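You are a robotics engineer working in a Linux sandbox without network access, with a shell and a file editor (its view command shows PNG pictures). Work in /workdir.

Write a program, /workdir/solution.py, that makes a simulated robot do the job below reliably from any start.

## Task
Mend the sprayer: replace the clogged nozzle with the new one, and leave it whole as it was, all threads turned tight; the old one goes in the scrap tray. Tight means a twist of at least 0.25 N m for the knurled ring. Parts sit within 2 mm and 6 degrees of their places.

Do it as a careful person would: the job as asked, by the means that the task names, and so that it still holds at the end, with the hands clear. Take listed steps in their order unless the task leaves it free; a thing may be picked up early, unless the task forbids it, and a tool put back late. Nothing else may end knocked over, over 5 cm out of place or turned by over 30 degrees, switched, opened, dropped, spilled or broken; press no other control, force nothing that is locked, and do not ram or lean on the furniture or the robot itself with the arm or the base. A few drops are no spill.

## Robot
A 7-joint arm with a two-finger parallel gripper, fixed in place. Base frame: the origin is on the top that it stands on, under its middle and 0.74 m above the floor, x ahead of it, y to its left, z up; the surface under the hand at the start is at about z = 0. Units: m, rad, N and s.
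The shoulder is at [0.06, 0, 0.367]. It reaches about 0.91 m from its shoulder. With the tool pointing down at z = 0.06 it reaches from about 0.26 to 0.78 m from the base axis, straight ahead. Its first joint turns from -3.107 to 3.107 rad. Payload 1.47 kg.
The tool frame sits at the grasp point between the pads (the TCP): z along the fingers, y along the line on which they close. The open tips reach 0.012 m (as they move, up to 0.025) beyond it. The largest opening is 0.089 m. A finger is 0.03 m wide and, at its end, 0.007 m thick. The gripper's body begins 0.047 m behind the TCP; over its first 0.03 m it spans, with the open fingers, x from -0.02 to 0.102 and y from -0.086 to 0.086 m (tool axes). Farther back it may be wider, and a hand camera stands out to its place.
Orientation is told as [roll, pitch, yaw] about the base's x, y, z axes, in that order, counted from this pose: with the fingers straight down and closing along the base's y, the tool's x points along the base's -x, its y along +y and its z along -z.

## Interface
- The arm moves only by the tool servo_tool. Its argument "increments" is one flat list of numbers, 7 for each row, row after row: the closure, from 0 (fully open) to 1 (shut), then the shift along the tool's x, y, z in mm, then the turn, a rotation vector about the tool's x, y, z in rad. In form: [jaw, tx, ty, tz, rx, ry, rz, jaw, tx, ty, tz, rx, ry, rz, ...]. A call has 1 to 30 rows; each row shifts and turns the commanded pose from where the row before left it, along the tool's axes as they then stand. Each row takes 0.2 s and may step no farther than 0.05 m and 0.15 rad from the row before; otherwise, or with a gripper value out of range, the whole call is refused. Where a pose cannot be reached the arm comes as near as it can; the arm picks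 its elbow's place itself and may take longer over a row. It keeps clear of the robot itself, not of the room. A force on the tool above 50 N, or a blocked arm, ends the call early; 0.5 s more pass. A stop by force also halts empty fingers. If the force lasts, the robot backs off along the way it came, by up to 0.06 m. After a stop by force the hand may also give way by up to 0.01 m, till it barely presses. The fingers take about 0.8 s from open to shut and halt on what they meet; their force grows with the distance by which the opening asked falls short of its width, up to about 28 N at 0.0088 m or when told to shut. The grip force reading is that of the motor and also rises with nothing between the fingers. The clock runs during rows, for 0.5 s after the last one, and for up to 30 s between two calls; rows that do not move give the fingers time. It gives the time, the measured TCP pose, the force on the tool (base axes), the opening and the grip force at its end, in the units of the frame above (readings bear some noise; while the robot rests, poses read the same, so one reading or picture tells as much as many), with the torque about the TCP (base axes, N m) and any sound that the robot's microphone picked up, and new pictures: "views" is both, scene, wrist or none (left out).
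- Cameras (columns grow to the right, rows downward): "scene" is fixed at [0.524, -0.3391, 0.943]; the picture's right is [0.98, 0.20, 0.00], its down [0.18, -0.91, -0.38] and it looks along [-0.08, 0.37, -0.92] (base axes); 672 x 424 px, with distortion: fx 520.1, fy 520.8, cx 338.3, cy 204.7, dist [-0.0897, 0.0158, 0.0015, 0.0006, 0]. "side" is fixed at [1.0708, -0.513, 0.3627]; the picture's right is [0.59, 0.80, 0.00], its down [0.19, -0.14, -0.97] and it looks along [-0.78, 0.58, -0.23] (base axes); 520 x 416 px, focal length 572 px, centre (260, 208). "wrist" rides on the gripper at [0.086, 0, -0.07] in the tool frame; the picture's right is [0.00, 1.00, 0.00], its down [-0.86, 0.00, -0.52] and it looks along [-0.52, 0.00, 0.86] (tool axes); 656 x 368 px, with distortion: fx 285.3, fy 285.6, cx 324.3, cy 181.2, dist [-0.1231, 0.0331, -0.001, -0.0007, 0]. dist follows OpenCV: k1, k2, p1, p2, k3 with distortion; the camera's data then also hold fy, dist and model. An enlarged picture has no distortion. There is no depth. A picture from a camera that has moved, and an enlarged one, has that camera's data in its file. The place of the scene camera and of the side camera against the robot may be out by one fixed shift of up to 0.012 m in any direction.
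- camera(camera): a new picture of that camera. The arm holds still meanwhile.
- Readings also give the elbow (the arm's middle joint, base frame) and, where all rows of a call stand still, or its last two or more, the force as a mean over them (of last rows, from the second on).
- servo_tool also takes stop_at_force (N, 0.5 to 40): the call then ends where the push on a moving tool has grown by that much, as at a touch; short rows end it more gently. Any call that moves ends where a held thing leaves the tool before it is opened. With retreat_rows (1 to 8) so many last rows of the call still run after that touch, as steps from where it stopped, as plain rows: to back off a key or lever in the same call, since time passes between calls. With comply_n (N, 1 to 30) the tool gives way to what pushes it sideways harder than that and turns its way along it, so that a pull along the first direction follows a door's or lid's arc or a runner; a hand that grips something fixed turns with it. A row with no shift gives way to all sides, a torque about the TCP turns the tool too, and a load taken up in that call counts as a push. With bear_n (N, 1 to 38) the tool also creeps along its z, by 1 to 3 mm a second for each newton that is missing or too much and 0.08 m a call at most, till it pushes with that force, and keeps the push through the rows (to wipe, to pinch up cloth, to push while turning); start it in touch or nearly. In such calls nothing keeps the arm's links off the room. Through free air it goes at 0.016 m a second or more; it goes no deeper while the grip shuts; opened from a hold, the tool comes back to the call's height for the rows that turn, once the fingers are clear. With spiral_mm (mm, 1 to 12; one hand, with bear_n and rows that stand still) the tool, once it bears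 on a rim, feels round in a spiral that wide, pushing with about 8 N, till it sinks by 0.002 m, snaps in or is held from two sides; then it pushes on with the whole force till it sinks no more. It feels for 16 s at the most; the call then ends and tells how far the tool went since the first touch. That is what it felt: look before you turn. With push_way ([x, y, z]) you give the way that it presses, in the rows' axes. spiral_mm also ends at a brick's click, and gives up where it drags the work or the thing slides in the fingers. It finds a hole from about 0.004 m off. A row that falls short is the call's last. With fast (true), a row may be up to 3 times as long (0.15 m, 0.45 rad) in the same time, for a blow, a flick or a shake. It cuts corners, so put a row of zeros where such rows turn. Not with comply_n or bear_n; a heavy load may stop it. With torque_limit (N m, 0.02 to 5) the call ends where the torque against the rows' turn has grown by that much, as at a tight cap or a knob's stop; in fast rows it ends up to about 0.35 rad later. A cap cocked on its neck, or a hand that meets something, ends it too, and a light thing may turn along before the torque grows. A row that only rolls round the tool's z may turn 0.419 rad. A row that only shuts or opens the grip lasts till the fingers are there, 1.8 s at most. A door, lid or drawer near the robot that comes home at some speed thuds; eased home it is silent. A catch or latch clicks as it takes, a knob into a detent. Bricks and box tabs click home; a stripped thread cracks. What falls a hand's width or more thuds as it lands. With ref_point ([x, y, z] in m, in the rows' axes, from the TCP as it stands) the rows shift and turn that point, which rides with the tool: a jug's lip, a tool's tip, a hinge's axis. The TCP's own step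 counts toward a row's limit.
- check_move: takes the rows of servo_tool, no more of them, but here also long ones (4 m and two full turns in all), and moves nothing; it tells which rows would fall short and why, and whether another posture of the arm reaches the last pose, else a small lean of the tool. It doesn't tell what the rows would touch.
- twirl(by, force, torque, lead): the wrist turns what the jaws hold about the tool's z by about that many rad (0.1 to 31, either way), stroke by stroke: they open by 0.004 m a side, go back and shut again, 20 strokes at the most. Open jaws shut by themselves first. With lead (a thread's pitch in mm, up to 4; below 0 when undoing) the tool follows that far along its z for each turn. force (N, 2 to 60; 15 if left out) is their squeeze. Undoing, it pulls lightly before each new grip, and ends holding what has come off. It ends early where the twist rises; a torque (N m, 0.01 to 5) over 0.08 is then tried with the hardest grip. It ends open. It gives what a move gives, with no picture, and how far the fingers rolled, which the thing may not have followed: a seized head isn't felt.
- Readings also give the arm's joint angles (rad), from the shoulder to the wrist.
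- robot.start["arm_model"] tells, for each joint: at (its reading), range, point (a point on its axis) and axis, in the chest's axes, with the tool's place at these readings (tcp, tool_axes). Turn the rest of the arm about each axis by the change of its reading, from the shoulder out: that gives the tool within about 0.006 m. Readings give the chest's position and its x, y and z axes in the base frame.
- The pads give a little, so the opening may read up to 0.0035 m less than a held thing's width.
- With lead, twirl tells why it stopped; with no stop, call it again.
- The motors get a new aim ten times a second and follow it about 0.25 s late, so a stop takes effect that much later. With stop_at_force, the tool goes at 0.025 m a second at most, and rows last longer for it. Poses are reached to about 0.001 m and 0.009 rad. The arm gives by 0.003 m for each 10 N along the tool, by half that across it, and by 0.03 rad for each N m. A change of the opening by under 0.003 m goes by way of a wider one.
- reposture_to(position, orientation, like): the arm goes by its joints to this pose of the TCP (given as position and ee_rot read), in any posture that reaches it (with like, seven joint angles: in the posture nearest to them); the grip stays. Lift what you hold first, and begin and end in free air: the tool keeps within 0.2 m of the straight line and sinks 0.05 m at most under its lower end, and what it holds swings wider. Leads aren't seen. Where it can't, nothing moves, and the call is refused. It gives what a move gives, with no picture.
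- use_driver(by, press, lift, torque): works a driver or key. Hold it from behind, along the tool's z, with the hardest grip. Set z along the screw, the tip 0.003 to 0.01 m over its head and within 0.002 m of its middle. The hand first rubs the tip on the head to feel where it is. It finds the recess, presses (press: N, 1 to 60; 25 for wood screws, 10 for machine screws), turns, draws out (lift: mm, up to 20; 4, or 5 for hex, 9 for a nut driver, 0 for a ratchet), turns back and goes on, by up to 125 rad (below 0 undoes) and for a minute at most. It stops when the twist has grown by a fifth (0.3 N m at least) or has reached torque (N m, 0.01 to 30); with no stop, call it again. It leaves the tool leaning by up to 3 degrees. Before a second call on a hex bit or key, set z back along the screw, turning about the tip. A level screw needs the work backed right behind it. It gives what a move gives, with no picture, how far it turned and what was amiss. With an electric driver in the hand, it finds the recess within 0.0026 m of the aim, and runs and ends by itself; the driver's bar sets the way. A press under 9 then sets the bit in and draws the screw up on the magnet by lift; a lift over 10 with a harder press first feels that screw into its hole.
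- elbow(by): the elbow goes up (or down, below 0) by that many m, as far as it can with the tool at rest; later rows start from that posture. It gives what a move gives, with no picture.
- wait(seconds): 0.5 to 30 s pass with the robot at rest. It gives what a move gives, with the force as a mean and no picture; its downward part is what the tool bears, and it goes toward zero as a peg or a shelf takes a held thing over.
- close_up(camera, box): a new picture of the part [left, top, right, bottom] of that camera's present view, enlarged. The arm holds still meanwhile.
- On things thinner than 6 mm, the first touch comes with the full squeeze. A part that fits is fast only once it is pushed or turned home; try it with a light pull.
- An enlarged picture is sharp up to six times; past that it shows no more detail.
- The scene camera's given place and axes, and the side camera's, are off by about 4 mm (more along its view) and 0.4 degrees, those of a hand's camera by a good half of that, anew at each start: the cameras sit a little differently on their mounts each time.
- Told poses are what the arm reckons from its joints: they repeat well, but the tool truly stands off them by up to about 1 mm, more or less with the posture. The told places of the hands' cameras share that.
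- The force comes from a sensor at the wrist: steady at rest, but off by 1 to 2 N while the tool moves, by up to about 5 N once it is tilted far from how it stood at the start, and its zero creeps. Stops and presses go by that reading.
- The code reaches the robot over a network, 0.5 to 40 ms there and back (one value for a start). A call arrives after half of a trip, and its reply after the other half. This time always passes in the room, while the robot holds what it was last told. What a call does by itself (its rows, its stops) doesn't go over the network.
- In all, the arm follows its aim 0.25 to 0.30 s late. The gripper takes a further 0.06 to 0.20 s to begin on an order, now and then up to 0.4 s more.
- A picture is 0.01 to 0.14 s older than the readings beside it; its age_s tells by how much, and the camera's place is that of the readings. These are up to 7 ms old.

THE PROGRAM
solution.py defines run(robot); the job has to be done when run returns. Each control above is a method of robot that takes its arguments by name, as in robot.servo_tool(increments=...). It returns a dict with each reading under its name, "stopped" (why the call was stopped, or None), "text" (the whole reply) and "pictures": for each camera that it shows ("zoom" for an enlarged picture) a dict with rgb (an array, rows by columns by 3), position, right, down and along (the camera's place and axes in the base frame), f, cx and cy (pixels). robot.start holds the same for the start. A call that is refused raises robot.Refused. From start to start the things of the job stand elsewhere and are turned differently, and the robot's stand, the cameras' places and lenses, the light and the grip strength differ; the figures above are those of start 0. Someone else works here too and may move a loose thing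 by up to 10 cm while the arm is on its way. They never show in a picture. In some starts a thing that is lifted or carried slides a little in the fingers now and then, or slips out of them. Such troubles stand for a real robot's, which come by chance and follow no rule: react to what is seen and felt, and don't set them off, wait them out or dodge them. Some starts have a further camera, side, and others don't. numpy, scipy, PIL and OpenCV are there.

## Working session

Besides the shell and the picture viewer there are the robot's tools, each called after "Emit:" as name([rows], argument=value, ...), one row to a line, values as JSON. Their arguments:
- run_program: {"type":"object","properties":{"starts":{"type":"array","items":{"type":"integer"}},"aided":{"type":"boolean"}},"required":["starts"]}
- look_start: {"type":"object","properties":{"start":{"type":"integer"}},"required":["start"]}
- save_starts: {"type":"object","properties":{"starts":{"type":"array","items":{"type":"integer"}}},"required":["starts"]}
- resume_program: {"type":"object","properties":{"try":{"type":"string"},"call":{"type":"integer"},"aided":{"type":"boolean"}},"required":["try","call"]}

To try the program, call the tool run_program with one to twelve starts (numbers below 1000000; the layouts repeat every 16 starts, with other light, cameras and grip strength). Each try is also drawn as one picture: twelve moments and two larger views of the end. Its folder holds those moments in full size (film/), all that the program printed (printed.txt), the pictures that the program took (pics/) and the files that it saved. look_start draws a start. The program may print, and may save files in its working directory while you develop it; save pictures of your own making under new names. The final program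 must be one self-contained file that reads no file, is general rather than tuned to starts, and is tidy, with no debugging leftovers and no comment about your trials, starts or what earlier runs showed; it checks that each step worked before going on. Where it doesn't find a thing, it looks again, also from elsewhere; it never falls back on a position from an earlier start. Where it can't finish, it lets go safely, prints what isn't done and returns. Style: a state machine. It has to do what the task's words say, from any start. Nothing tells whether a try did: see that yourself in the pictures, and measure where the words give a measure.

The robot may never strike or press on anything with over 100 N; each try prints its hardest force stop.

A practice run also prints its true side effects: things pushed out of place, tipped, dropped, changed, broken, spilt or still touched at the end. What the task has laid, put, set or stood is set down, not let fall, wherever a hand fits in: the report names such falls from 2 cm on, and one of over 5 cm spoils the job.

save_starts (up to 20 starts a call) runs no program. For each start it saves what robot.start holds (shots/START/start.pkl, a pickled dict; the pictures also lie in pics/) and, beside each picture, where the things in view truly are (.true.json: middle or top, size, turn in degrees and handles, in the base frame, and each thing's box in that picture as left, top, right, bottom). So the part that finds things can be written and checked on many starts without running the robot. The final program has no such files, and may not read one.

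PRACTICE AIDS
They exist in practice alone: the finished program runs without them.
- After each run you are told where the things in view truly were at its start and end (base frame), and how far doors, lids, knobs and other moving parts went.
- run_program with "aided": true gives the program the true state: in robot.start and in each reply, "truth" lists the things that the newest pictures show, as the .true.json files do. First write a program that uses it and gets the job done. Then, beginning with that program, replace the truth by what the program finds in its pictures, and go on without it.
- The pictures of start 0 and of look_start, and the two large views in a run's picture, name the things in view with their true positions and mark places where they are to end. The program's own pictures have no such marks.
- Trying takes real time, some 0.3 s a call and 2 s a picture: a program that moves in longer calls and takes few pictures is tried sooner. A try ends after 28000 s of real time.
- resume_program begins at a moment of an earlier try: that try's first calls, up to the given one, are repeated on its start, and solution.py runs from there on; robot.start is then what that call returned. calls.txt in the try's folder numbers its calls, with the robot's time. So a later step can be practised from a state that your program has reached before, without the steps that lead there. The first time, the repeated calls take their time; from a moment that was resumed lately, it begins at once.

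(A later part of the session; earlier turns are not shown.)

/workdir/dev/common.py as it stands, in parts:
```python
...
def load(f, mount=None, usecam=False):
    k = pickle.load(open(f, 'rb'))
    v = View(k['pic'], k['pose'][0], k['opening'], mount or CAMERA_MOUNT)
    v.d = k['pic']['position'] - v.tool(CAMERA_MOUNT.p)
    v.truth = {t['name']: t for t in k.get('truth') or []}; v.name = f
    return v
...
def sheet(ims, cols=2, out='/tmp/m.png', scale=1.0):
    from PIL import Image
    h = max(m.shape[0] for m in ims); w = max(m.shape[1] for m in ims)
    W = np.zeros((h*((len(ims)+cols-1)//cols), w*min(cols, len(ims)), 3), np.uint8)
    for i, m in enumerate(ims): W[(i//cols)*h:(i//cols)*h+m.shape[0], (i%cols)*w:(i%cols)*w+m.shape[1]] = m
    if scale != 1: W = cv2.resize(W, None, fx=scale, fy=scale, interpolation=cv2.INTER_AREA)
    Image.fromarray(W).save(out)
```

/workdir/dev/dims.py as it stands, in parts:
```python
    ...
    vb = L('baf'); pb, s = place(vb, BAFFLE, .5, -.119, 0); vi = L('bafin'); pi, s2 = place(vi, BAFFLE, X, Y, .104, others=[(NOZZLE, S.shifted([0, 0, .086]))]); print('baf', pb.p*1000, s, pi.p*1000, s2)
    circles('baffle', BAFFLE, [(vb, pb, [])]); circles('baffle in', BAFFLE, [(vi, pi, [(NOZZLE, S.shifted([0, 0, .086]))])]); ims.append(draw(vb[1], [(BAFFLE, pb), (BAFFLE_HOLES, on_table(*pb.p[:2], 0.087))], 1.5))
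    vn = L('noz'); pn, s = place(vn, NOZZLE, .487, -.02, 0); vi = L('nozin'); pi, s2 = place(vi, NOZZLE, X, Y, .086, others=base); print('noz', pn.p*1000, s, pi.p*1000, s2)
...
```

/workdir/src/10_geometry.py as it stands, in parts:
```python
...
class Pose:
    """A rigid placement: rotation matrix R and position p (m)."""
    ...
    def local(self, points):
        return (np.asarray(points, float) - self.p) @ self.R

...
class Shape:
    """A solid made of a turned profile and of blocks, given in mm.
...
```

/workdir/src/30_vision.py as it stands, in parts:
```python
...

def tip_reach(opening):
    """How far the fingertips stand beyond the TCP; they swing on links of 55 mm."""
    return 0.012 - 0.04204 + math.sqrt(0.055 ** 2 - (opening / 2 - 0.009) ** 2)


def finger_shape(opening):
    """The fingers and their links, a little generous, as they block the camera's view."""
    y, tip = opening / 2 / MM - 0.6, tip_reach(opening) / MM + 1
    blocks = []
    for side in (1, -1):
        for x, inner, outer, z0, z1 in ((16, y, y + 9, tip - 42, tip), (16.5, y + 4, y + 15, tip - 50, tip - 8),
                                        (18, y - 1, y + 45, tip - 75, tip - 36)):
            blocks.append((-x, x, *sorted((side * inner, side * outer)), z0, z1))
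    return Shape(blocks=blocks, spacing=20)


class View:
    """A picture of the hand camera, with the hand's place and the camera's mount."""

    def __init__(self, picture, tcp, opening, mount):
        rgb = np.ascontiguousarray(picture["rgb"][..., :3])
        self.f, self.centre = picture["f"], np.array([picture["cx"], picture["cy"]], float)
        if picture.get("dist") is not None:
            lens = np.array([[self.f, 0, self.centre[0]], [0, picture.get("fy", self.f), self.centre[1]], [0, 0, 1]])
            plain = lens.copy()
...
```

View /tmp/m.png

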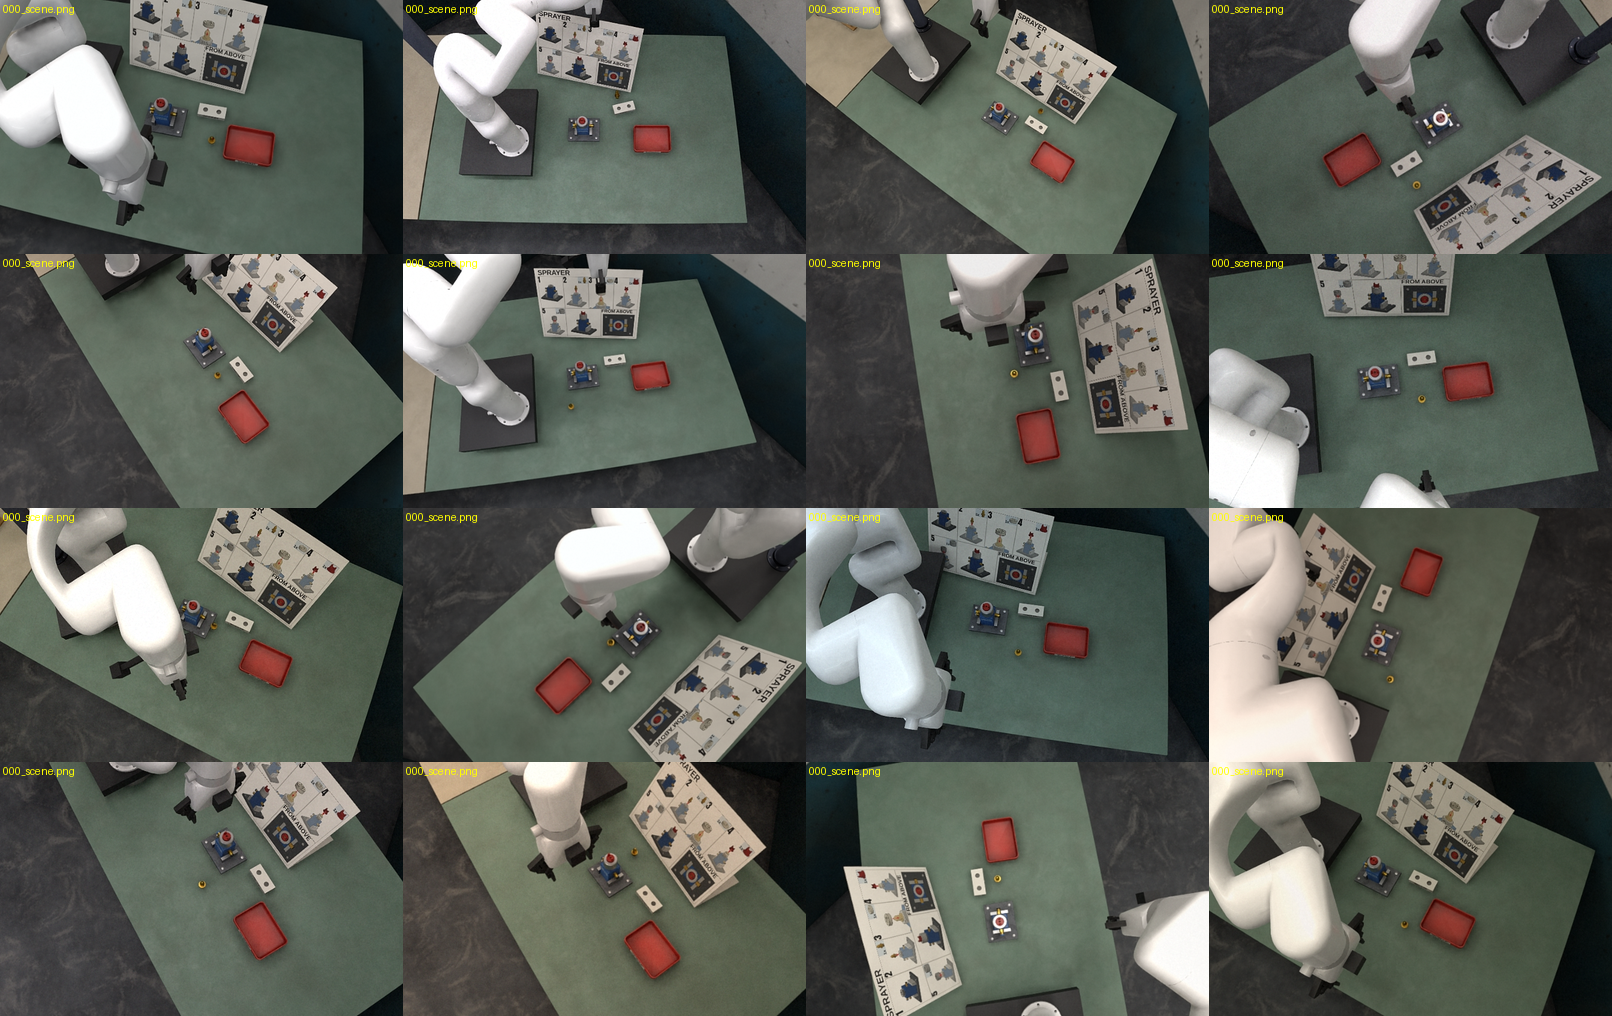

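```bash
cd /workdir
ls runs/008_start4/*.png | tr '\n' ' '; python3 - <<'E'
import glob, numpy as np
from PIL import Image
rows=[]
for s in (4,7,10,12,14,15):
    fs=sorted(glob.glob(f'/workdir/runs/008_start{s}/look_*.png'), key=lambda f:int(f.split('_')[-1][:-4]))
    seen={}
    for f in fs:
        k=f.split('/')[-1].split('_')[1]; seen.setdefault(k,[]).append(f)
    sel=[seen[k][i] for k,i in (('knu',0),('clo',0),('clo',-1),('new',-1),('baf',-1),('air',-1),('knu',-1)) if k in seen]
    r=[np.array(Image.open(f).convert('RGB').crop((150,0,500,360)).resize((210,216))) for f in sel]
    r+= [np.zeros_like(r[0])]*(7-len(r))
    rows.append(np.hstack(r))
Image.fromarray(np.vstack(rows)).save('/tmp/m.png')
E
```

```text
runs/008_start4/end_z.png runs/008_start4/film.png runs/008_start4/held_air_15.png runs/008_start4/held_air_3.png runs/008_start4/held_baf_13.png runs/008_start4/held_baf_5.png runs/008_start4/held_clo_7.png runs/008_start4/held_clo_9.png runs/008_start4/held_knu_1.png runs/008_start4/held_knu_17.png runs/008_start4/held_new_11.png runs/008_start4/hi.png runs/008_start4/hi_scene.png runs/008_start4/look_air_14.png runs/008_start4/look_air_2.png runs/008_start4/look_baf_12.png runs/008_start4/look_baf_4.png runs/008_start4/look_clo_6.png runs/008_start4/look_clo_8.png runs/008_start4/look_knu_0.png runs/008_start4/look_knu_16.png runs/008_start4/look_new_10.png 
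```

View /tmp/m.png

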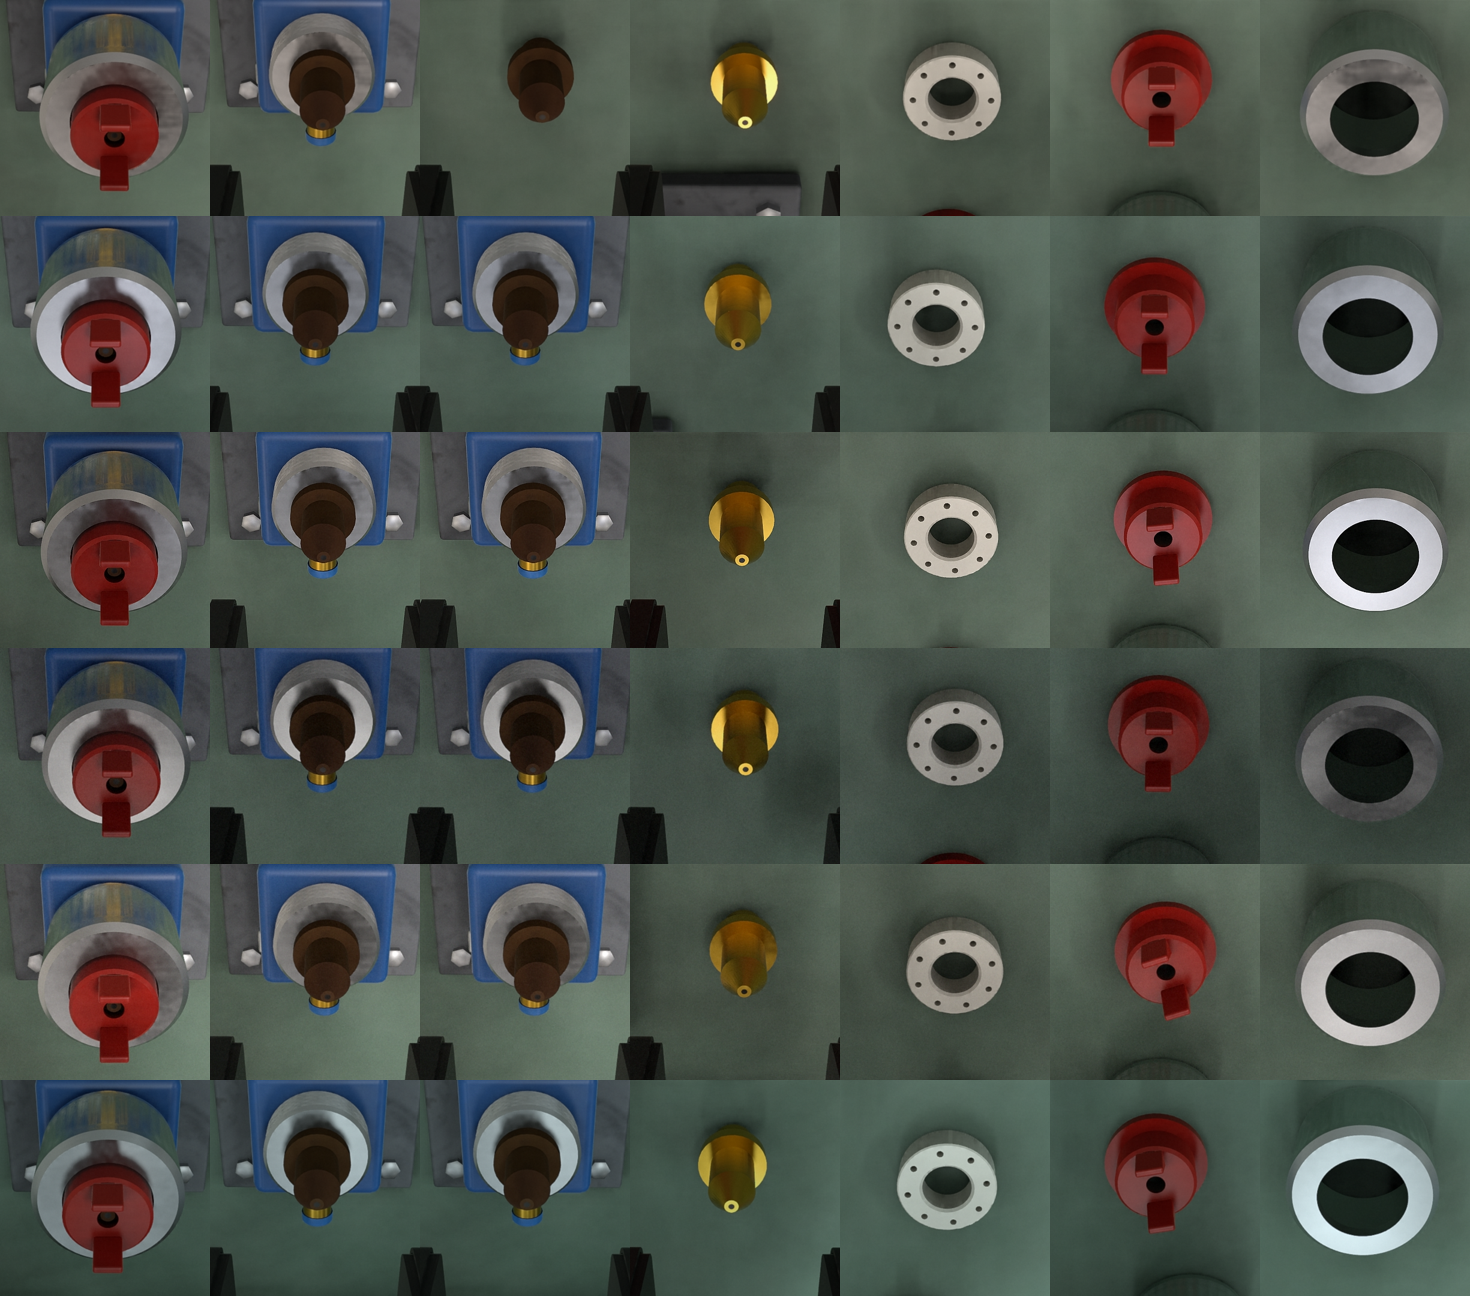

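```bash
cd /workdir && python3 - <<'E'
exec(open('/workdir/dev/common.py').read())
def hand_shape(opening):
    y, tip = opening / 2 / MM, tip_reach(opening) / MM
    blocks = [(-38, 38, -50, 50, -150, -47, -20, 20, -45, 45), (70, 108, -16, 16, -104, -66), (20, 90, -16, 16, -150, -95),
              (-56, -20, -28, 28, -118, -75), (-40, 40, -40, 52, -290, -150)]
    for s in (1, -1):
        blocks += [(-15, 15, *sorted((s*y, s*(y+14))), tip-38, tip, -15, 15, *sorted((s*y, s*(y+7)))),
                   (-18, 18, *sorted((s*12, s*(y+43))), tip-85, tip-38, -18, 18, *sorted((s*y, s*(y+30))))]
    return Shape(blocks=blocks, spacing=3)
ims=[]
for i in range(4):
    k=pickle.load(open(f'runs/009_start0/hand{i}.pkl','rb')); p=k['pic']
    T=Pose(k['pose'][0], Rotation.from_euler('xyz',k['pose'][1]).as_matrix()@TOOL_DOWN)
    C=Pose(p['position'], np.c_[p['right'],p['down'],p['along']])
    q=C.local(T(hand_shape(k['opening']).creases[:,0])); px=p['f']*q[:,:2]/q[:,2:]+[p['cx'],p['cy']]
    im=cv2.resize((255*(p['rgb']/255.)**0.5).astype(np.uint8),None,fx=2,fy=2,interpolation=cv2.INTER_CUBIC)
    for u in px: cv2.circle(im,tuple(int(x) for x in u*2),1,(255,255,0),-1)
    print(im.shape, px.min(0)*2, px.max(0)*2)
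    c=int(px[:,0].mean()*2); ims.append(im[:, max(0,c-230):c+230])
sheet(ims,4)
E
```

```text
(832, 1040, 3) [501.7   54.14] [888.78 807.1 ]
(832, 1040, 3) [435.72  55.22] [839.83 773.56]
(832, 1040, 3) [498.55  54.99] [778.64 798.36]
(832, 1040, 3) [382.56  54.89] [770.72 806.61]
```

View /tmp/m.png

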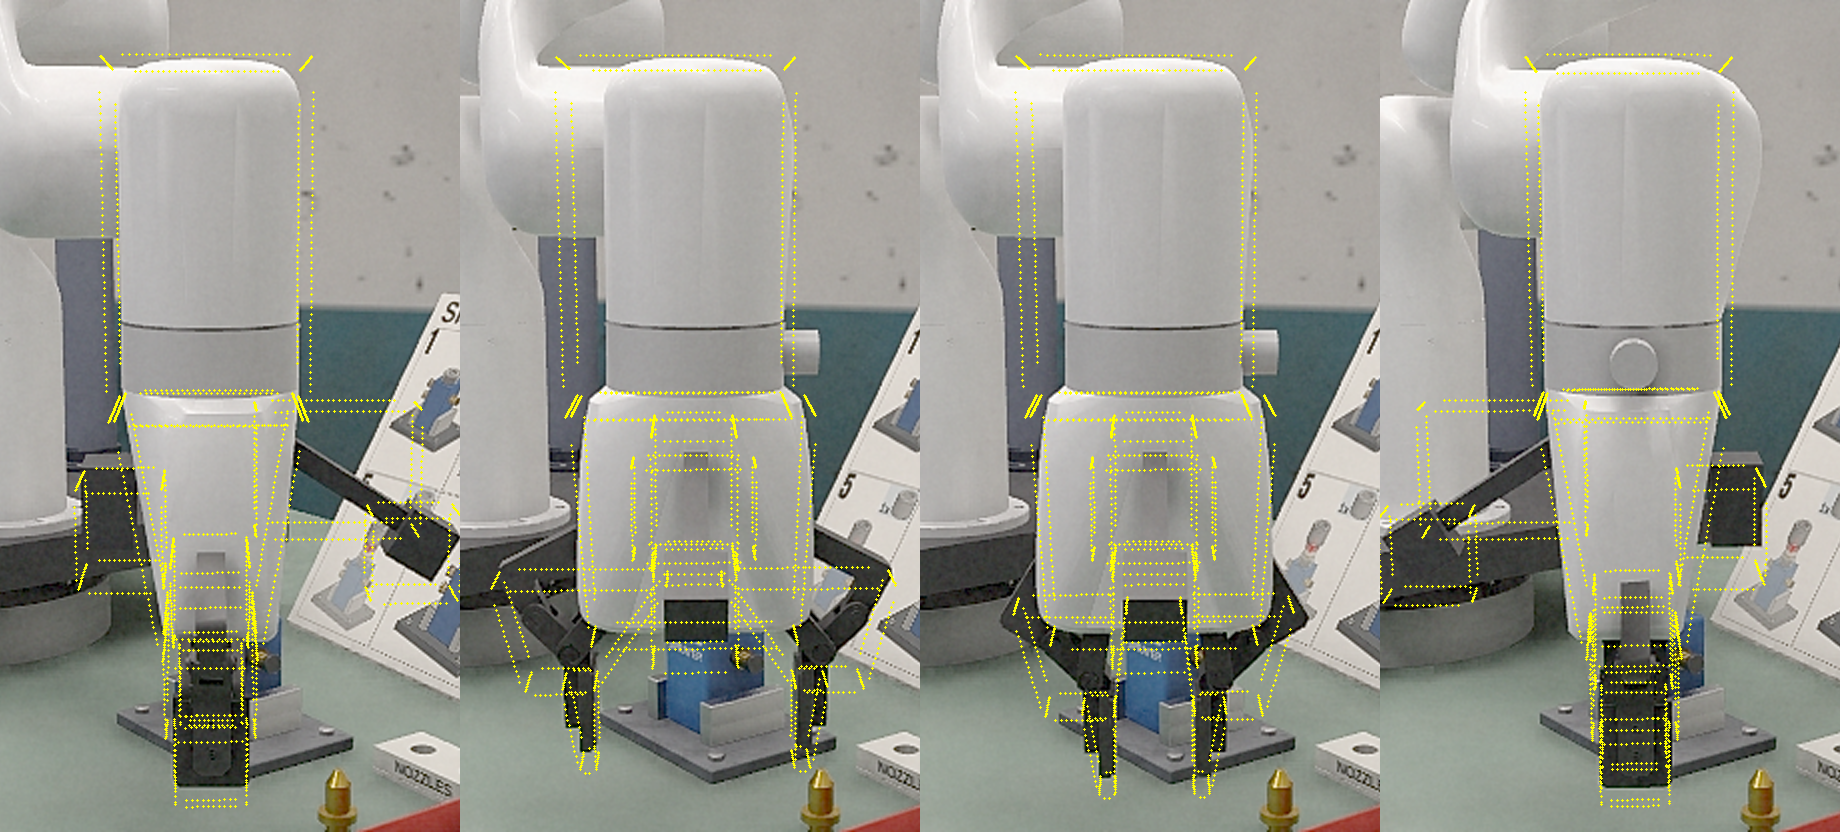

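```bash
cd /workdir && python3 - <<'E'
import glob, numpy as np, cv2
from PIL import Image
np.set_printoptions(precision=2, suppress=True, linewidth=200)
def uv(c): 
    c=np.log(np.asarray(c,float)+8); return np.array([c[...,0]-c[...,1], c[...,2]-c[...,1], c.mean(-1)]).T
for s in (4,7,10,12,14,15):
    hi=np.array(Image.open(f'runs/008_start{s}/hi.png').convert('RGB')).reshape(-1,3)
    q=uv(hi); g=(q[:,0]<-0.08)&(q[:,1]<0)&(hi.mean(1)>50); t=np.median(hi[g],0); T=uv(t)
    print(s,'table',t,T,'spread',np.percentile(q[g]-T,[2,98],axis=0).ravel())
    fs=sorted(glob.glob(f'runs/008_start{s}/look_*.png'), key=lambda f:int(f.split('_')[-1][:-4]))
    seen={}
    for f in fs: seen.setdefault(f.split('/')[-1].split('_')[1],[]).append(f)
    for k,(x,y) in dict(clo=(325,160),new=(325,160),baf=(325,215),air=(325,190),knu=(325,265)).items():
        im=np.array(Image.open(seen[k][-1]).convert('RGB')); p=uv(im[y-12:y+12,x-20:x+20].reshape(-1,3))-T
        b=uv(im[20:60,160:200].reshape(-1,3))-T
        print('   ',k,np.percentile(p,[10,50,90],axis=0).T.ravel(), 'bg', np.median(b,0))
E
```

```text
4 table [105. 118. 102.] [-0.11 -0.14  4.75] spread [-0.03 -0.02 -0.41  0.02  0.02  0.16]
    clo [ 0.21  0.51  0.55 -0.31 -0.24 -0.09 -1.34 -1.27 -0.74] bg [-0.01 -0.01 -0.25]
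    new [ 0.37  0.41  0.58 -1.2  -1.14 -0.95 -1.   -0.92 -0.64] bg [ 0.   -0.   -0.23]
    baf [0.15 0.16 0.16 0.05 0.06 0.07 0.23 0.38 0.41] bg [ 0.    0.   -0.12]
    air [ 0.82  0.98  1.87 -0.09  0.02  0.05 -1.66 -0.59 -0.33] bg [-0.02 -0.   -0.05]
    knu [-0.03  0.15  0.16 -0.02  0.1   0.11 -1.3   0.1   0.15] bg [-0.01 -0.   -0.16]
7 table [103. 120. 108.] [-0.14 -0.1   4.77] spread [-0.04 -0.02 -0.45  0.02  0.02  0.16]
    clo [ 0.47  0.52  0.55 -0.44 -0.28 -0.21 -1.61 -1.3  -1.2 ] bg [ 0.12  0.14 -0.39]
    new [ 0.4   0.48  0.6  -1.36 -1.19 -1.1  -0.97 -0.89 -0.8 ] bg [-0.02 -0.02 -0.25]
    baf [ 0.15  0.16  0.17 -0.03  0.02  0.05 -0.58  0.21  0.43] bg [-0.   -0.02 -0.17]
    air [ 0.22  0.9   1.26 -0.1   0.03  0.1  -2.29 -1.86 -0.49] bg [-0.02 -0.01 -0.2 ]
    knu [-0.06  0.12  0.13 -0.05  0.13  0.15 -1.31  0.32  0.39] bg [-0.01 -0.01 -0.34]
10 table [112. 127. 113.] [-0.12 -0.11  4.83] spread [-0.04 -0.04 -0.59  0.03  0.02  0.08]
    clo [ 0.45  0.51  0.56 -0.4  -0.26 -0.19 -1.56 -1.24 -1.13] bg [ 0.12  0.12 -0.41]
    new [ 0.43  0.52  0.7  -1.38 -1.15 -0.97 -1.31 -1.2  -1.11] bg [ 0.01 -0.03 -0.55]
    baf [ 0.15  0.16  0.18 -0.03  0.04  0.05 -0.54  0.44  0.46] bg [ 0.   -0.02 -0.21]
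    air [ 0.41  0.66  1.1  -0.07  0.12  0.14 -2.13 -0.26 -0.1 ] bg [-0.02 -0.02 -0.18]
    knu [-0.08  0.04  0.12 -0.09  0.1   0.14 -1.42 -1.2   0.68] bg [-0.01 -0.02 -0.23]
12 table [81. 96. 86.] [-0.16 -0.1   4.56] spread [-0.03 -0.04 -0.35  0.05  0.04  0.14]
    clo [ 0.47  0.54  0.61 -0.32 -0.21 -0.12 -1.37 -1.22 -1.1 ] bg [ 0.13  0.13 -0.27]
    new [ 0.37  0.44  0.52 -1.29 -1.12 -0.92 -1.02 -0.88 -0.76] bg [ 0.01 -0.   -0.17]
    baf [ 0.16  0.18  0.19  0.03  0.06  0.07 -0.17  0.44  0.47] bg [ 0.02  0.   -0.11]
    air [ 0.87  1.54  2.   -0.11  0.03  0.1  -1.69 -1.28 -0.39] bg [-0.   -0.   -0.11]
    knu [ 0.    0.14  0.17  0.01  0.09  0.11 -1.41 -0.22 -0.14] bg [-0.   -0.01 -0.3 ]
14 table [119. 135. 119.] [-0.12 -0.12  4.88] spread [-0.04 -0.03 -0.53  0.03  0.02  0.12]
    clo [ 0.4   0.47  0.54 -0.46 -0.33 -0.21 -1.64 -1.43 -1.17] bg [ 0.12  0.12 -0.49]
    new [ 0.33  0.4   0.54 -1.33 -1.13 -0.89 -1.25 -1.14 -0.94] bg [-0.01 -0.02 -0.55]
    baf [ 0.14  0.16  0.17 -0.01  0.04  0.06 -0.77  0.06  0.19] bg [ 0.   -0.01 -0.35]
    air [ 0.41  0.78  0.86 -0.02  0.05  0.08 -2.17 -0.36 -0.31] bg [-0.01 -0.01 -0.2 ]
    knu [-0.1  -0.04  0.14 -0.09 -0.03  0.11 -1.53 -1.38  0.47] bg [-0.01 -0.01 -0.33]
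15 table [ 97. 123. 111.] [-0.22 -0.1   4.77] spread [-0.03 -0.03 -0.53  0.14  0.08  0.28]
    clo [ 0.49  0.53  0.55 -0.33 -0.25 -0.21 -1.49 -1.25 -1.19] bg [ 0.12  0.12 -0.51]
    new [ 0.33  0.41  0.6  -1.28 -1.2  -1.13 -1.16 -1.06 -1.  ] bg [ 0.   -0.02 -0.38]
    baf [ 0.15  0.16  0.17 -0.02  0.03  0.05 -0.55  0.18  0.43] bg [ 0.01 -0.02 -0.24]
    air [ 0.42  0.78  1.35 -0.06  0.04  0.08 -2.18 -0.74 -0.26] bg [-0.01 -0.02 -0.36]
    knu [-0.04  0.13  0.14 -0.05  0.12  0.12 -1.21  0.69  0.7 ] bg [-0.01 -0.02 -0.31]
```

```bash
cd /workdir && cat > src/00_head.py <<'E'
"""Mend the sprayer: swap its clogged nozzle for the new one and build it up again.

All seeing is done with the hand camera, by laying models of the things over its pictures.
The same models keep the hand clear of its surroundings. Job is the state machine.
"""

import itertools
import math
from dataclasses import dataclass

import cv2
import numpy as np
from scipy.spatial import ConvexHull
from scipy.spatial.transform import Rotation

MM = 0.001
DEG = math.pi / 180
UP = np.array([0.0, 0.0, 1.0])


class Trouble(Exception):
    """A step did not work; it may be tried again."""
E
cat > src/10_geometry.py <<'E'


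# ---------------------------------------------------------------- geometry

CELL = 0.1 * MM


class Pose:
    """A rigid placement: position p (m) and rotation matrix R."""

    def __init__(self, p=(0, 0, 0), R=None):
        self.p = np.array(p, float)
        self.R = np.eye(3) if R is None else np.array(R, float)

    def __call__(self, points):
        return np.asarray(points, float) @ self.R.T + self.p

    def __mul__(self, other):
        return Pose(self(other.p), self.R @ other.R)

    def local(self, points):
        return (np.asarray(points, float) - self.p) @ self.R

    def inverse(self):
        return Pose(self.local([0, 0, 0]), self.R.T)

    def shifted(self, by):
        return Pose(self.p + by, self.R)

    def spun(self, angle):
        """Turned about its own axis."""
        return Pose(self.p, self.R @ turn_z(angle))

    @property
    def axis(self):
        return self.R[:, 2]

    @property
    def yaw(self):
        return math.atan2(self.R[1, 0], self.R[0, 0])

    @property
    def tilt(self):
        return angle_between(self.axis, UP)


def turn(vector):
    return cv2.Rodrigues(np.array(vector, float))[0]


def turn_z(angle):
    return turn([0, 0, angle])


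def turn_y(angle):
    return turn([0, angle, 0])


def turn_of(R):
    return Rotation.from_matrix(R).as_rotvec()


def unit(v):
    return v / (np.linalg.norm(v, axis=-1, keepdims=True) + 1e-12)


def length(v):
    return float(np.linalg.norm(v))


def angle_between(a, b):
    return math.acos(float(np.clip(np.dot(a, b), -1, 1)))


def shortest_turn(a, b):
    """The smallest rotation that takes direction a to direction b."""
    about = np.cross(a, b)
    if length(about) < 1e-9:
        about = np.cross(a, [0.6, 0.8, 0.0])
    return turn(unit(about) * angle_between(a, b))


def wrap(angle, period=2 * math.pi):
    return (angle + period / 2) % period - period / 2


def all_round(count):
    return 2 * math.pi * np.arange(count) / count


def on_table(x, y, yaw=0.0, z=0.0):
    return Pose([x, y, z], turn_z(yaw))


class Shape:
    """A solid made of a turned profile and of blocks, given in mm.

    profile: its outline as (radius, height) corners, counter-clockwise.
    blocks: (x0, x1, y0, y1, z0, z1), optionally followed by the x0, x1, y0, y1 at z1.
    circles: (z, radius) of further visible circles round the axis.
    """

    def __init__(self, profile=(), blocks=(), circles=(), spacing=1.5):
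        self.profile = np.array(profile, float).reshape(-1, 2) * MM
        self.spacing = spacing * MM
        self.blocks = [self._corners(*block) for block in blocks]
        self.faces = [np.unique(ConvexHull(block).equations.round(7), axis=0) for block in self.blocks]
        curves = [self._circle(z, r) for r, z in self.profile[1:] if r > 0]
        curves += [self._circle(z * MM, r * MM) for z, r in circles]
        for block, i in itertools.product(self.blocks, range(4)):
            j = (i + 1) % 4
            curves += [self._line(block[a], block[b]) for a, b in ((i, j), (i + 4, j + 4), (i, i + 4))]
        self.creases = np.concatenate(curves)
        self.points = np.concatenate([self.creases[::2, 0], *self.blocks])
        self.low, self.high = self.points.min(0), self.points.max(0)
        self.middle = (self.low + self.high) / 2
        self.radius = np.linalg.norm(self.points - self.middle, axis=1).max()
        self.section = np.zeros((1, 1), bool)
        if len(self.profile):
            cells = np.round(self.profile / CELL).astype(np.int32)
            section = np.zeros((cells[:, 1].max() + 3, cells[:, 0].max() + 3), np.uint8)
            cv2.fillPoly(section, [cells], 1)
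            section[0] = 0
            self.section = cv2.erode(section, np.ones((3, 3), np.uint8)).astype(bool)

    @staticmethod
    def _corners(x0, x1, y0, y1, z0, z1, *top):
        ends = ((x0, x1, y0, y1, z0), (*(top or (x0, x1, y0, y1)), z1))
        return MM * np.array([(x, y, z) for a, b, c, d, z in ends for x, y in ((a, c), (b, c), (b, d), (a, d))])

    def _circle(self, z, r):
        a = all_round(max(8, int(2 * math.pi * r / self.spacing)))
        return np.stack([np.c_[r * np.cos(a), r * np.sin(a), z + 0 * a], np.c_[-np.sin(a), np.cos(a), 0 * a]], 1)

    def _line(self, a, b):
        count = max(1, int(length(b - a) / self.spacing))
        share = np.linspace(0.08, 0.92, count + 2)[1:-1, None]
        return np.stack([a + share * (b - a), np.tile(unit(b - a), (count, 1))], 1)

    def _walls(self):
        return [(a, b) for a, b in zip(self.profile, self.profile[1:]) if b[1] - a[1] > 2 * MM]

    def edges(self, eye):
        """Points and directions of the creases, and of the outline as seen from eye."""
        curves = [self.creases]
        bearing, away = math.atan2(eye[1], eye[0]), length(eye[:2]) + 1e-9
        for (r0, z0), (r1, z1) in self._walls():
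            cosine = (r0 + (r1 - r0) / (z1 - z0) * (eye[2] - z0)) / away
            if abs(cosine) < 1:
                for a in (bearing + math.acos(cosine), bearing - math.acos(cosine)):
                    c, s = math.cos(a), math.sin(a)
                    curves.append(self._line(np.array([r0 * c, r0 * s, z0]), np.array([r1 * c, r1 * s, z1])))
        return np.concatenate(curves)

    def _block_distances(self, points):
        return [(faces[:, :3] @ points.T + faces[:, 3:]).max(0) for faces in self.faces]

    def distance(self, points):
        """How far the points lie outside the shape at least; bores count as filled."""
        away, z = np.hypot(points[:, 0], points[:, 1]), points[:, 2]
        walls = [np.max([away - max(r0, r1), z0 - MM - z, z - z1 - MM], 0) for (r0, z0), (r1, z1) in self._walls()]
        return np.min(self._block_distances(points) + walls, 0)

    def contains(self, points):
        rows, columns = self.section.shape
        inside = self.section[np.clip(points[:, 2] / CELL + 0.5, 0, rows - 1).astype(int),
                              np.clip(np.hypot(points[:, 0], points[:, 1]) / CELL + 0.5, 0, columns - 1).astype(int)]
        for distance in self._block_distances(points):
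            inside |= distance < -CELL
        return inside

    def hides(self, points, eye):
        """Which of the points (in the shape's frame) the shape hides from eye."""
        ray = unit(eye - points)
        with np.errstate(divide="ignore", invalid="ignore"):
            a, b = (self.low - points) / ray, (self.high - points) / ray
        enter = np.maximum(np.fmin(a, b).max(1), 0.3 * MM)
        leave = np.minimum(np.fmax(a, b).min(1), np.linalg.norm(eye - points, axis=1))
        hidden = np.zeros(len(points), bool)
        near = leave > enter
        depth = enter[near, None] + (leave - enter)[near, None] * np.linspace(0, 1, 48) ** 1.5
        samples = points[near, None] + depth[..., None] * ray[near, None]
        hidden[near] = self.contains(samples.reshape(-1, 3)).reshape(-1, 48).any(1)
        return hidden


def gap(a, pose_a, b, pose_b):
    """The least distance between two placed shapes, never overstated."""
    apart = length(pose_a(a.middle) - pose_b(b.middle)) - a.radius - b.radius
    if apart > 0.05:
        return apart
    a_in_b = pose_b.inverse() * pose_a
    return min(b.distance(a_in_b(a.points)).min(), a.distance(a_in_b.local(b.points)).min())
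E
cat > src/20_models.py <<'E'


# ---------------------------------------------------------------- the things of the job

NOZZLE = Shape([(0, 0), (6, 0), (7, 1), (7, 13), (11, 13), (11, 18), (7, 18), (7, 34), (2, 42), (0, 42)],
               circles=[(5.2, 7.1), (7, 7.1)], spacing=0.9)
BAFFLE = Shape([(8.2, 0), (15, 0), (15, 10), (8.2, 10), (7.5, 9.3), (7.5, 0.7), (8.2, 0)], spacing=1.1)
CAP = Shape([(7.6, 0), (16.5, 0), (16.5, 4), (12.5, 4), (12.5, 15), (11.5, 16), (2.9, 16), (2.9, 14), (7.6, 7),
             (7.6, 0)],
            blocks=[(6, 11.5, -4, 4, 16, 26, 8.8, 10.8, -3.8, 3.8),
                    (-11.5, -6, -4, 4, 16, 26, -10.8, -8.8, -3.8, 3.8)], spacing=1.1)
RING = Shape([(18.7, 0), (21.5, 0), (22.3, 0.8), (22.3, 29), (20.3, 31), (13.1, 31), (13.1, 27), (18.7, 27),
              (18.7, 0)])
BOSS = Shape([(7.5, 85), (18, 85), (18, 99), (8.2, 99), (7.5, 98.3), (7.5, 85)])
BODY = Shape(blocks=[(-24, 24, -23, 23, 10, 85), (-34, -24, -32, 32, 10, 40), (24, 34, -32, 32, 10, 40),
                     (24, 47, -7, 7, 54, 70), (-47, -24, -7, 7, 40, 78)], spacing=4)
PLATE = Shape(blocks=[(-65, 65, -50, 50, 0, 10)], spacing=3)
TRAY = Shape(blocks=[(-75, -72, -55, 55, 0, 28), (72, 75, -55, 55, 0, 28),
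                     (-75, 75, -55, -52, 0, 28), (-75, 75, 52, 55, 0, 28)], spacing=4)
BLOCK = Shape(blocks=[(-45, 45, -20, 20, 0, 18)], spacing=3)
LEAFLET = Shape(blocks=[(-210, 210, -96.5, 96.5, 0, 265, -210, 210, 37.5, 39.5)], spacing=8)
STAND = Shape(blocks=[(-170, 170, -180, 180, 0, 100), (-10, 130, -70, 70, 100, 420)], spacing=12)
WRIST = Shape(blocks=[(-130, -20, -95, 95, -300, -195)], spacing=12)


def tip_reach(opening):
    """How far the fingertips stand beyond the TCP; they swing on links of 55 mm."""
    return 0.012 - 0.04204 + math.sqrt(0.055 ** 2 - (opening / 2 - 0.009) ** 2)


def finger_blocks(opening, extra=0.0):
    y, tip, x = opening / 2 / MM - extra, tip_reach(opening) / MM + extra, 15 + extra
    blocks = []
    for side in (1, -1):
        def span(inner, outer):
            return sorted((side * (y + inner), side * (y + outer + 2 * extra)))
        blocks += [(-x, x, *span(0, 7), tip - 10, tip), (-x, x, *span(0, 15), tip - 38, tip - 10),
                   (-x - 3, x + 3, *span(0, 48), tip - 85, tip - 38, -x - 3, x + 3, *span(0, 22))]
    return blocks


def hand_shape(opening):
    """The fingers, the gripper's body, the camera with its strut, and the arm's last link."""
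    return Shape(blocks=[*finger_blocks(opening), (-38, 38, -50, 50, -150, -47, -20, 20, -46, 46),
                         (70, 108, -16, 16, -104, -66), (20, 90, -16, 16, -140, -95),
                         (-56, -20, -28, 28, -118, -75), (-40, 40, -40, 52, -290, -150)], spacing=8)
E
python3 - <<'E'
import re
s=open('/workdir/src/30_vision.py').read()
a=s.index('def tip_reach'); b=s.index('class View')
s=s[:a]+s[b:]
s=s.replace('finger_shape(opening)','Shape(blocks=finger_blocks(opening, 1.0), spacing=20)')
open('/workdir/src/30_vision.py','w').write(s)
E
sed -i "s/, (BAFFLE_HOLES, on_table(\*pb.p\[:2\], 0.087))//" dev/dims.py; time python3 dev/dims.py
```

```text
mount [-1.6   0.8  -2.22 -8.28  0.95  2.05 -0.14  0.    0.04  0.02  4.88] 0.6719239060192381
ring [ 360.33 -119.81    0.  ] 0.6394852246559657
ring
   (22.3, 0.8) -> (22.22, 0.49) n=398 clear 0.95 res 0.33
   (22.3, 29.0) -> (22.27, 28.96) n=884 clear 0.90 res 0.30
   (20.3, 31.0) -> (20.23, 31.15) n=804 clear 0.89 res 0.26
   (13.1, 31.0) -> (13.14, 31.02) n=301 clear 0.99 res 0.21
   (13.1, 27.0) -> (13.03, 29.36) n=44 clear 0.95 res 0.52
ring table
   (18.7, 0.0) -> (18.73, 0.73) n=44 clear 0.89 res 0.05
   (22.3, 0.8) -> (22.25, 0.50) n=82 clear 0.50 res 0.20
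   (22.3, 29.0) -> (22.24, 28.75) n=186 clear 0.87 res 0.23
   (20.3, 31.0) -> (20.30, 31.08) n=170 clear 0.93 res 0.10
   (13.1, 31.0) -> (13.07, 31.03) n=108 clear 1.00 res 0.08
   (13.1, 27.0) -> (13.14, 27.18) n=58 clear 0.52 res 0.13
   (18.7, 0.0) -> (18.73, 0.73) n=44 clear 0.89 res 0.05
cap [ 430.74 -120.25    0.  ] 0.0642278974516223 0.6303157681201664 [325.87  24.67 114.  ] 0.07738065312026343 0.6725790639086618
cap
   (7.6, 0.0) -> (7.30, -0.12) n=13 clear 0.58 res 0.18
   (16.5, 0.0) -> (16.51, 0.06) n=131 clear 0.97 res 0.39
   (16.5, 4.0) -> (16.70, 4.22) n=201 clear 0.95 res 0.43
   (12.5, 4.0) -> (12.46, 3.75) n=102 clear 0.64 res 0.45
   (12.5, 15.0) -> (12.59, 15.12) n=184 clear 0.95 res 0.47
   (11.5, 16.0) -> (11.67, 16.40) n=148 clear 0.82 res 0.27
   (2.9, 16.0) -> (2.83, 16.38) n=48 clear 1.00 res 0.39
   (2.9, 14.0) -> (3.08, 14.89) n=21 clear 0.47 res 0.18
   (7.6, 0.0) -> (7.30, -0.12) n=13 clear 0.58 res 0.18
cap in
   (7.6, 0.0) -> (7.35, -0.13) n=11 clear 0.51 res 0.22
   (16.5, 0.0) -> (16.49, 0.12) n=130 clear 0.99 res 0.19
   (16.5, 4.0) -> (16.61, 4.23) n=201 clear 0.95 res 0.20
   (12.5, 4.0) -> (12.63, 4.39) n=103 clear 0.83 res 0.28
   (12.5, 15.0) -> (12.60, 15.17) n=183 clear 0.88 res 0.21
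   (11.5, 16.0) -> (11.66, 16.53) n=147 clear 0.74 res 0.27
   (2.9, 16.0) -> (2.92, 16.27) n=48 clear 0.98 res 0.31
   (2.9, 14.0) -> (2.61, 13.90) n=21 clear 0.89 res 0.84
   (7.6, 0.0) -> (7.35, -0.13) n=11 clear 0.51 res 0.22
baf [ 500.19 -119.1     0.  ] 0.6822949729631682 [325.42  24.4  104.  ] 0.643214729197992
baffle
   (15.0, 0.0) -> (15.17, 0.35) n=80 clear 0.97 res 0.27
   (15.0, 10.0) -> (15.24, 9.71) n=170 clear 0.98 res 0.37
   (8.2, 10.0) -> (8.14, 10.50) n=92 clear 0.94 res 0.52
   (7.5, 9.3) -> (7.47, 9.32) n=84 clear 0.99 res 0.26
   (7.5, 0.7) -> (7.55, 0.74) n=34 clear 0.99 res 0.23
baffle in
   (15.0, 0.0) -> (15.16, 0.20) n=121 clear 0.93 res 0.32
   (15.0, 10.0) -> (15.22, 9.74) n=255 clear 0.95 res 0.36
   (8.2, 10.0) -> (8.28, 10.09) n=90 clear 0.98 res 0.30
   (7.5, 9.3) -> (7.54, 8.70) n=64 clear 0.91 res 0.63
   (7.5, 0.7) -> (7.48, 0.73) n=5 clear 0.72 res 0.03
noz [487.3 -20.5   0. ] 0.6812132079803496 [324.73  24.87  86.  ] 0.7111186572637789
nozzle
   (7.0, 1.0) -> (7.05, 1.28) n=36 clear 0.93 res 0.17
   (11.0, 13.0) -> (10.89, 12.94) n=75 clear 0.88 res 0.34
   (11.0, 18.0) -> (11.09, 18.34) n=116 clear 0.95 res 0.25
   (7.0, 18.0) -> (6.96, 18.19) n=49 clear 0.56 res 0.13
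   (7.0, 34.0) -> (7.08, 34.34) n=81 clear 0.93 res 0.26
   (2.0, 42.0) -> (2.06, 42.52) n=26 clear 0.92 res 0.36
nozzle in
   (11.0, 13.0) -> (10.98, 13.05) n=111 clear 0.86 res 0.28
   (11.0, 18.0) -> (11.00, 18.23) n=172 clear 0.97 res 0.18
   (7.0, 18.0) -> (6.99, 18.08) n=74 clear 0.69 res 0.16
   (7.0, 34.0) -> (7.07, 34.18) n=124 clear 0.90 res 0.16
   (2.0, 42.0) -> (2.03, 42.34) n=39 clear 0.76 res 0.11
boss
   (7.5, 85.0) -> (7.67, 84.80) n=32 clear 0.88 res 0.51
   (18.0, 85.0) -> (18.06, 85.45) n=103 clear 0.99 res 0.59
   (18.0, 99.0) -> (18.12, 97.82) n=225 clear 0.72 res 0.51
   (8.2, 99.0) -> (8.33, 99.36) n=102 clear 0.86 res 0.73
   (7.5, 98.3) -> (7.55, 97.84) n=93 clear 0.99 res 0.61
   (7.5, 85.0) -> (7.67, 84.80) n=32 clear 0.88 res 0.51
real	0m4.357s
user	0m5.531s
sys	0m0.332s
```

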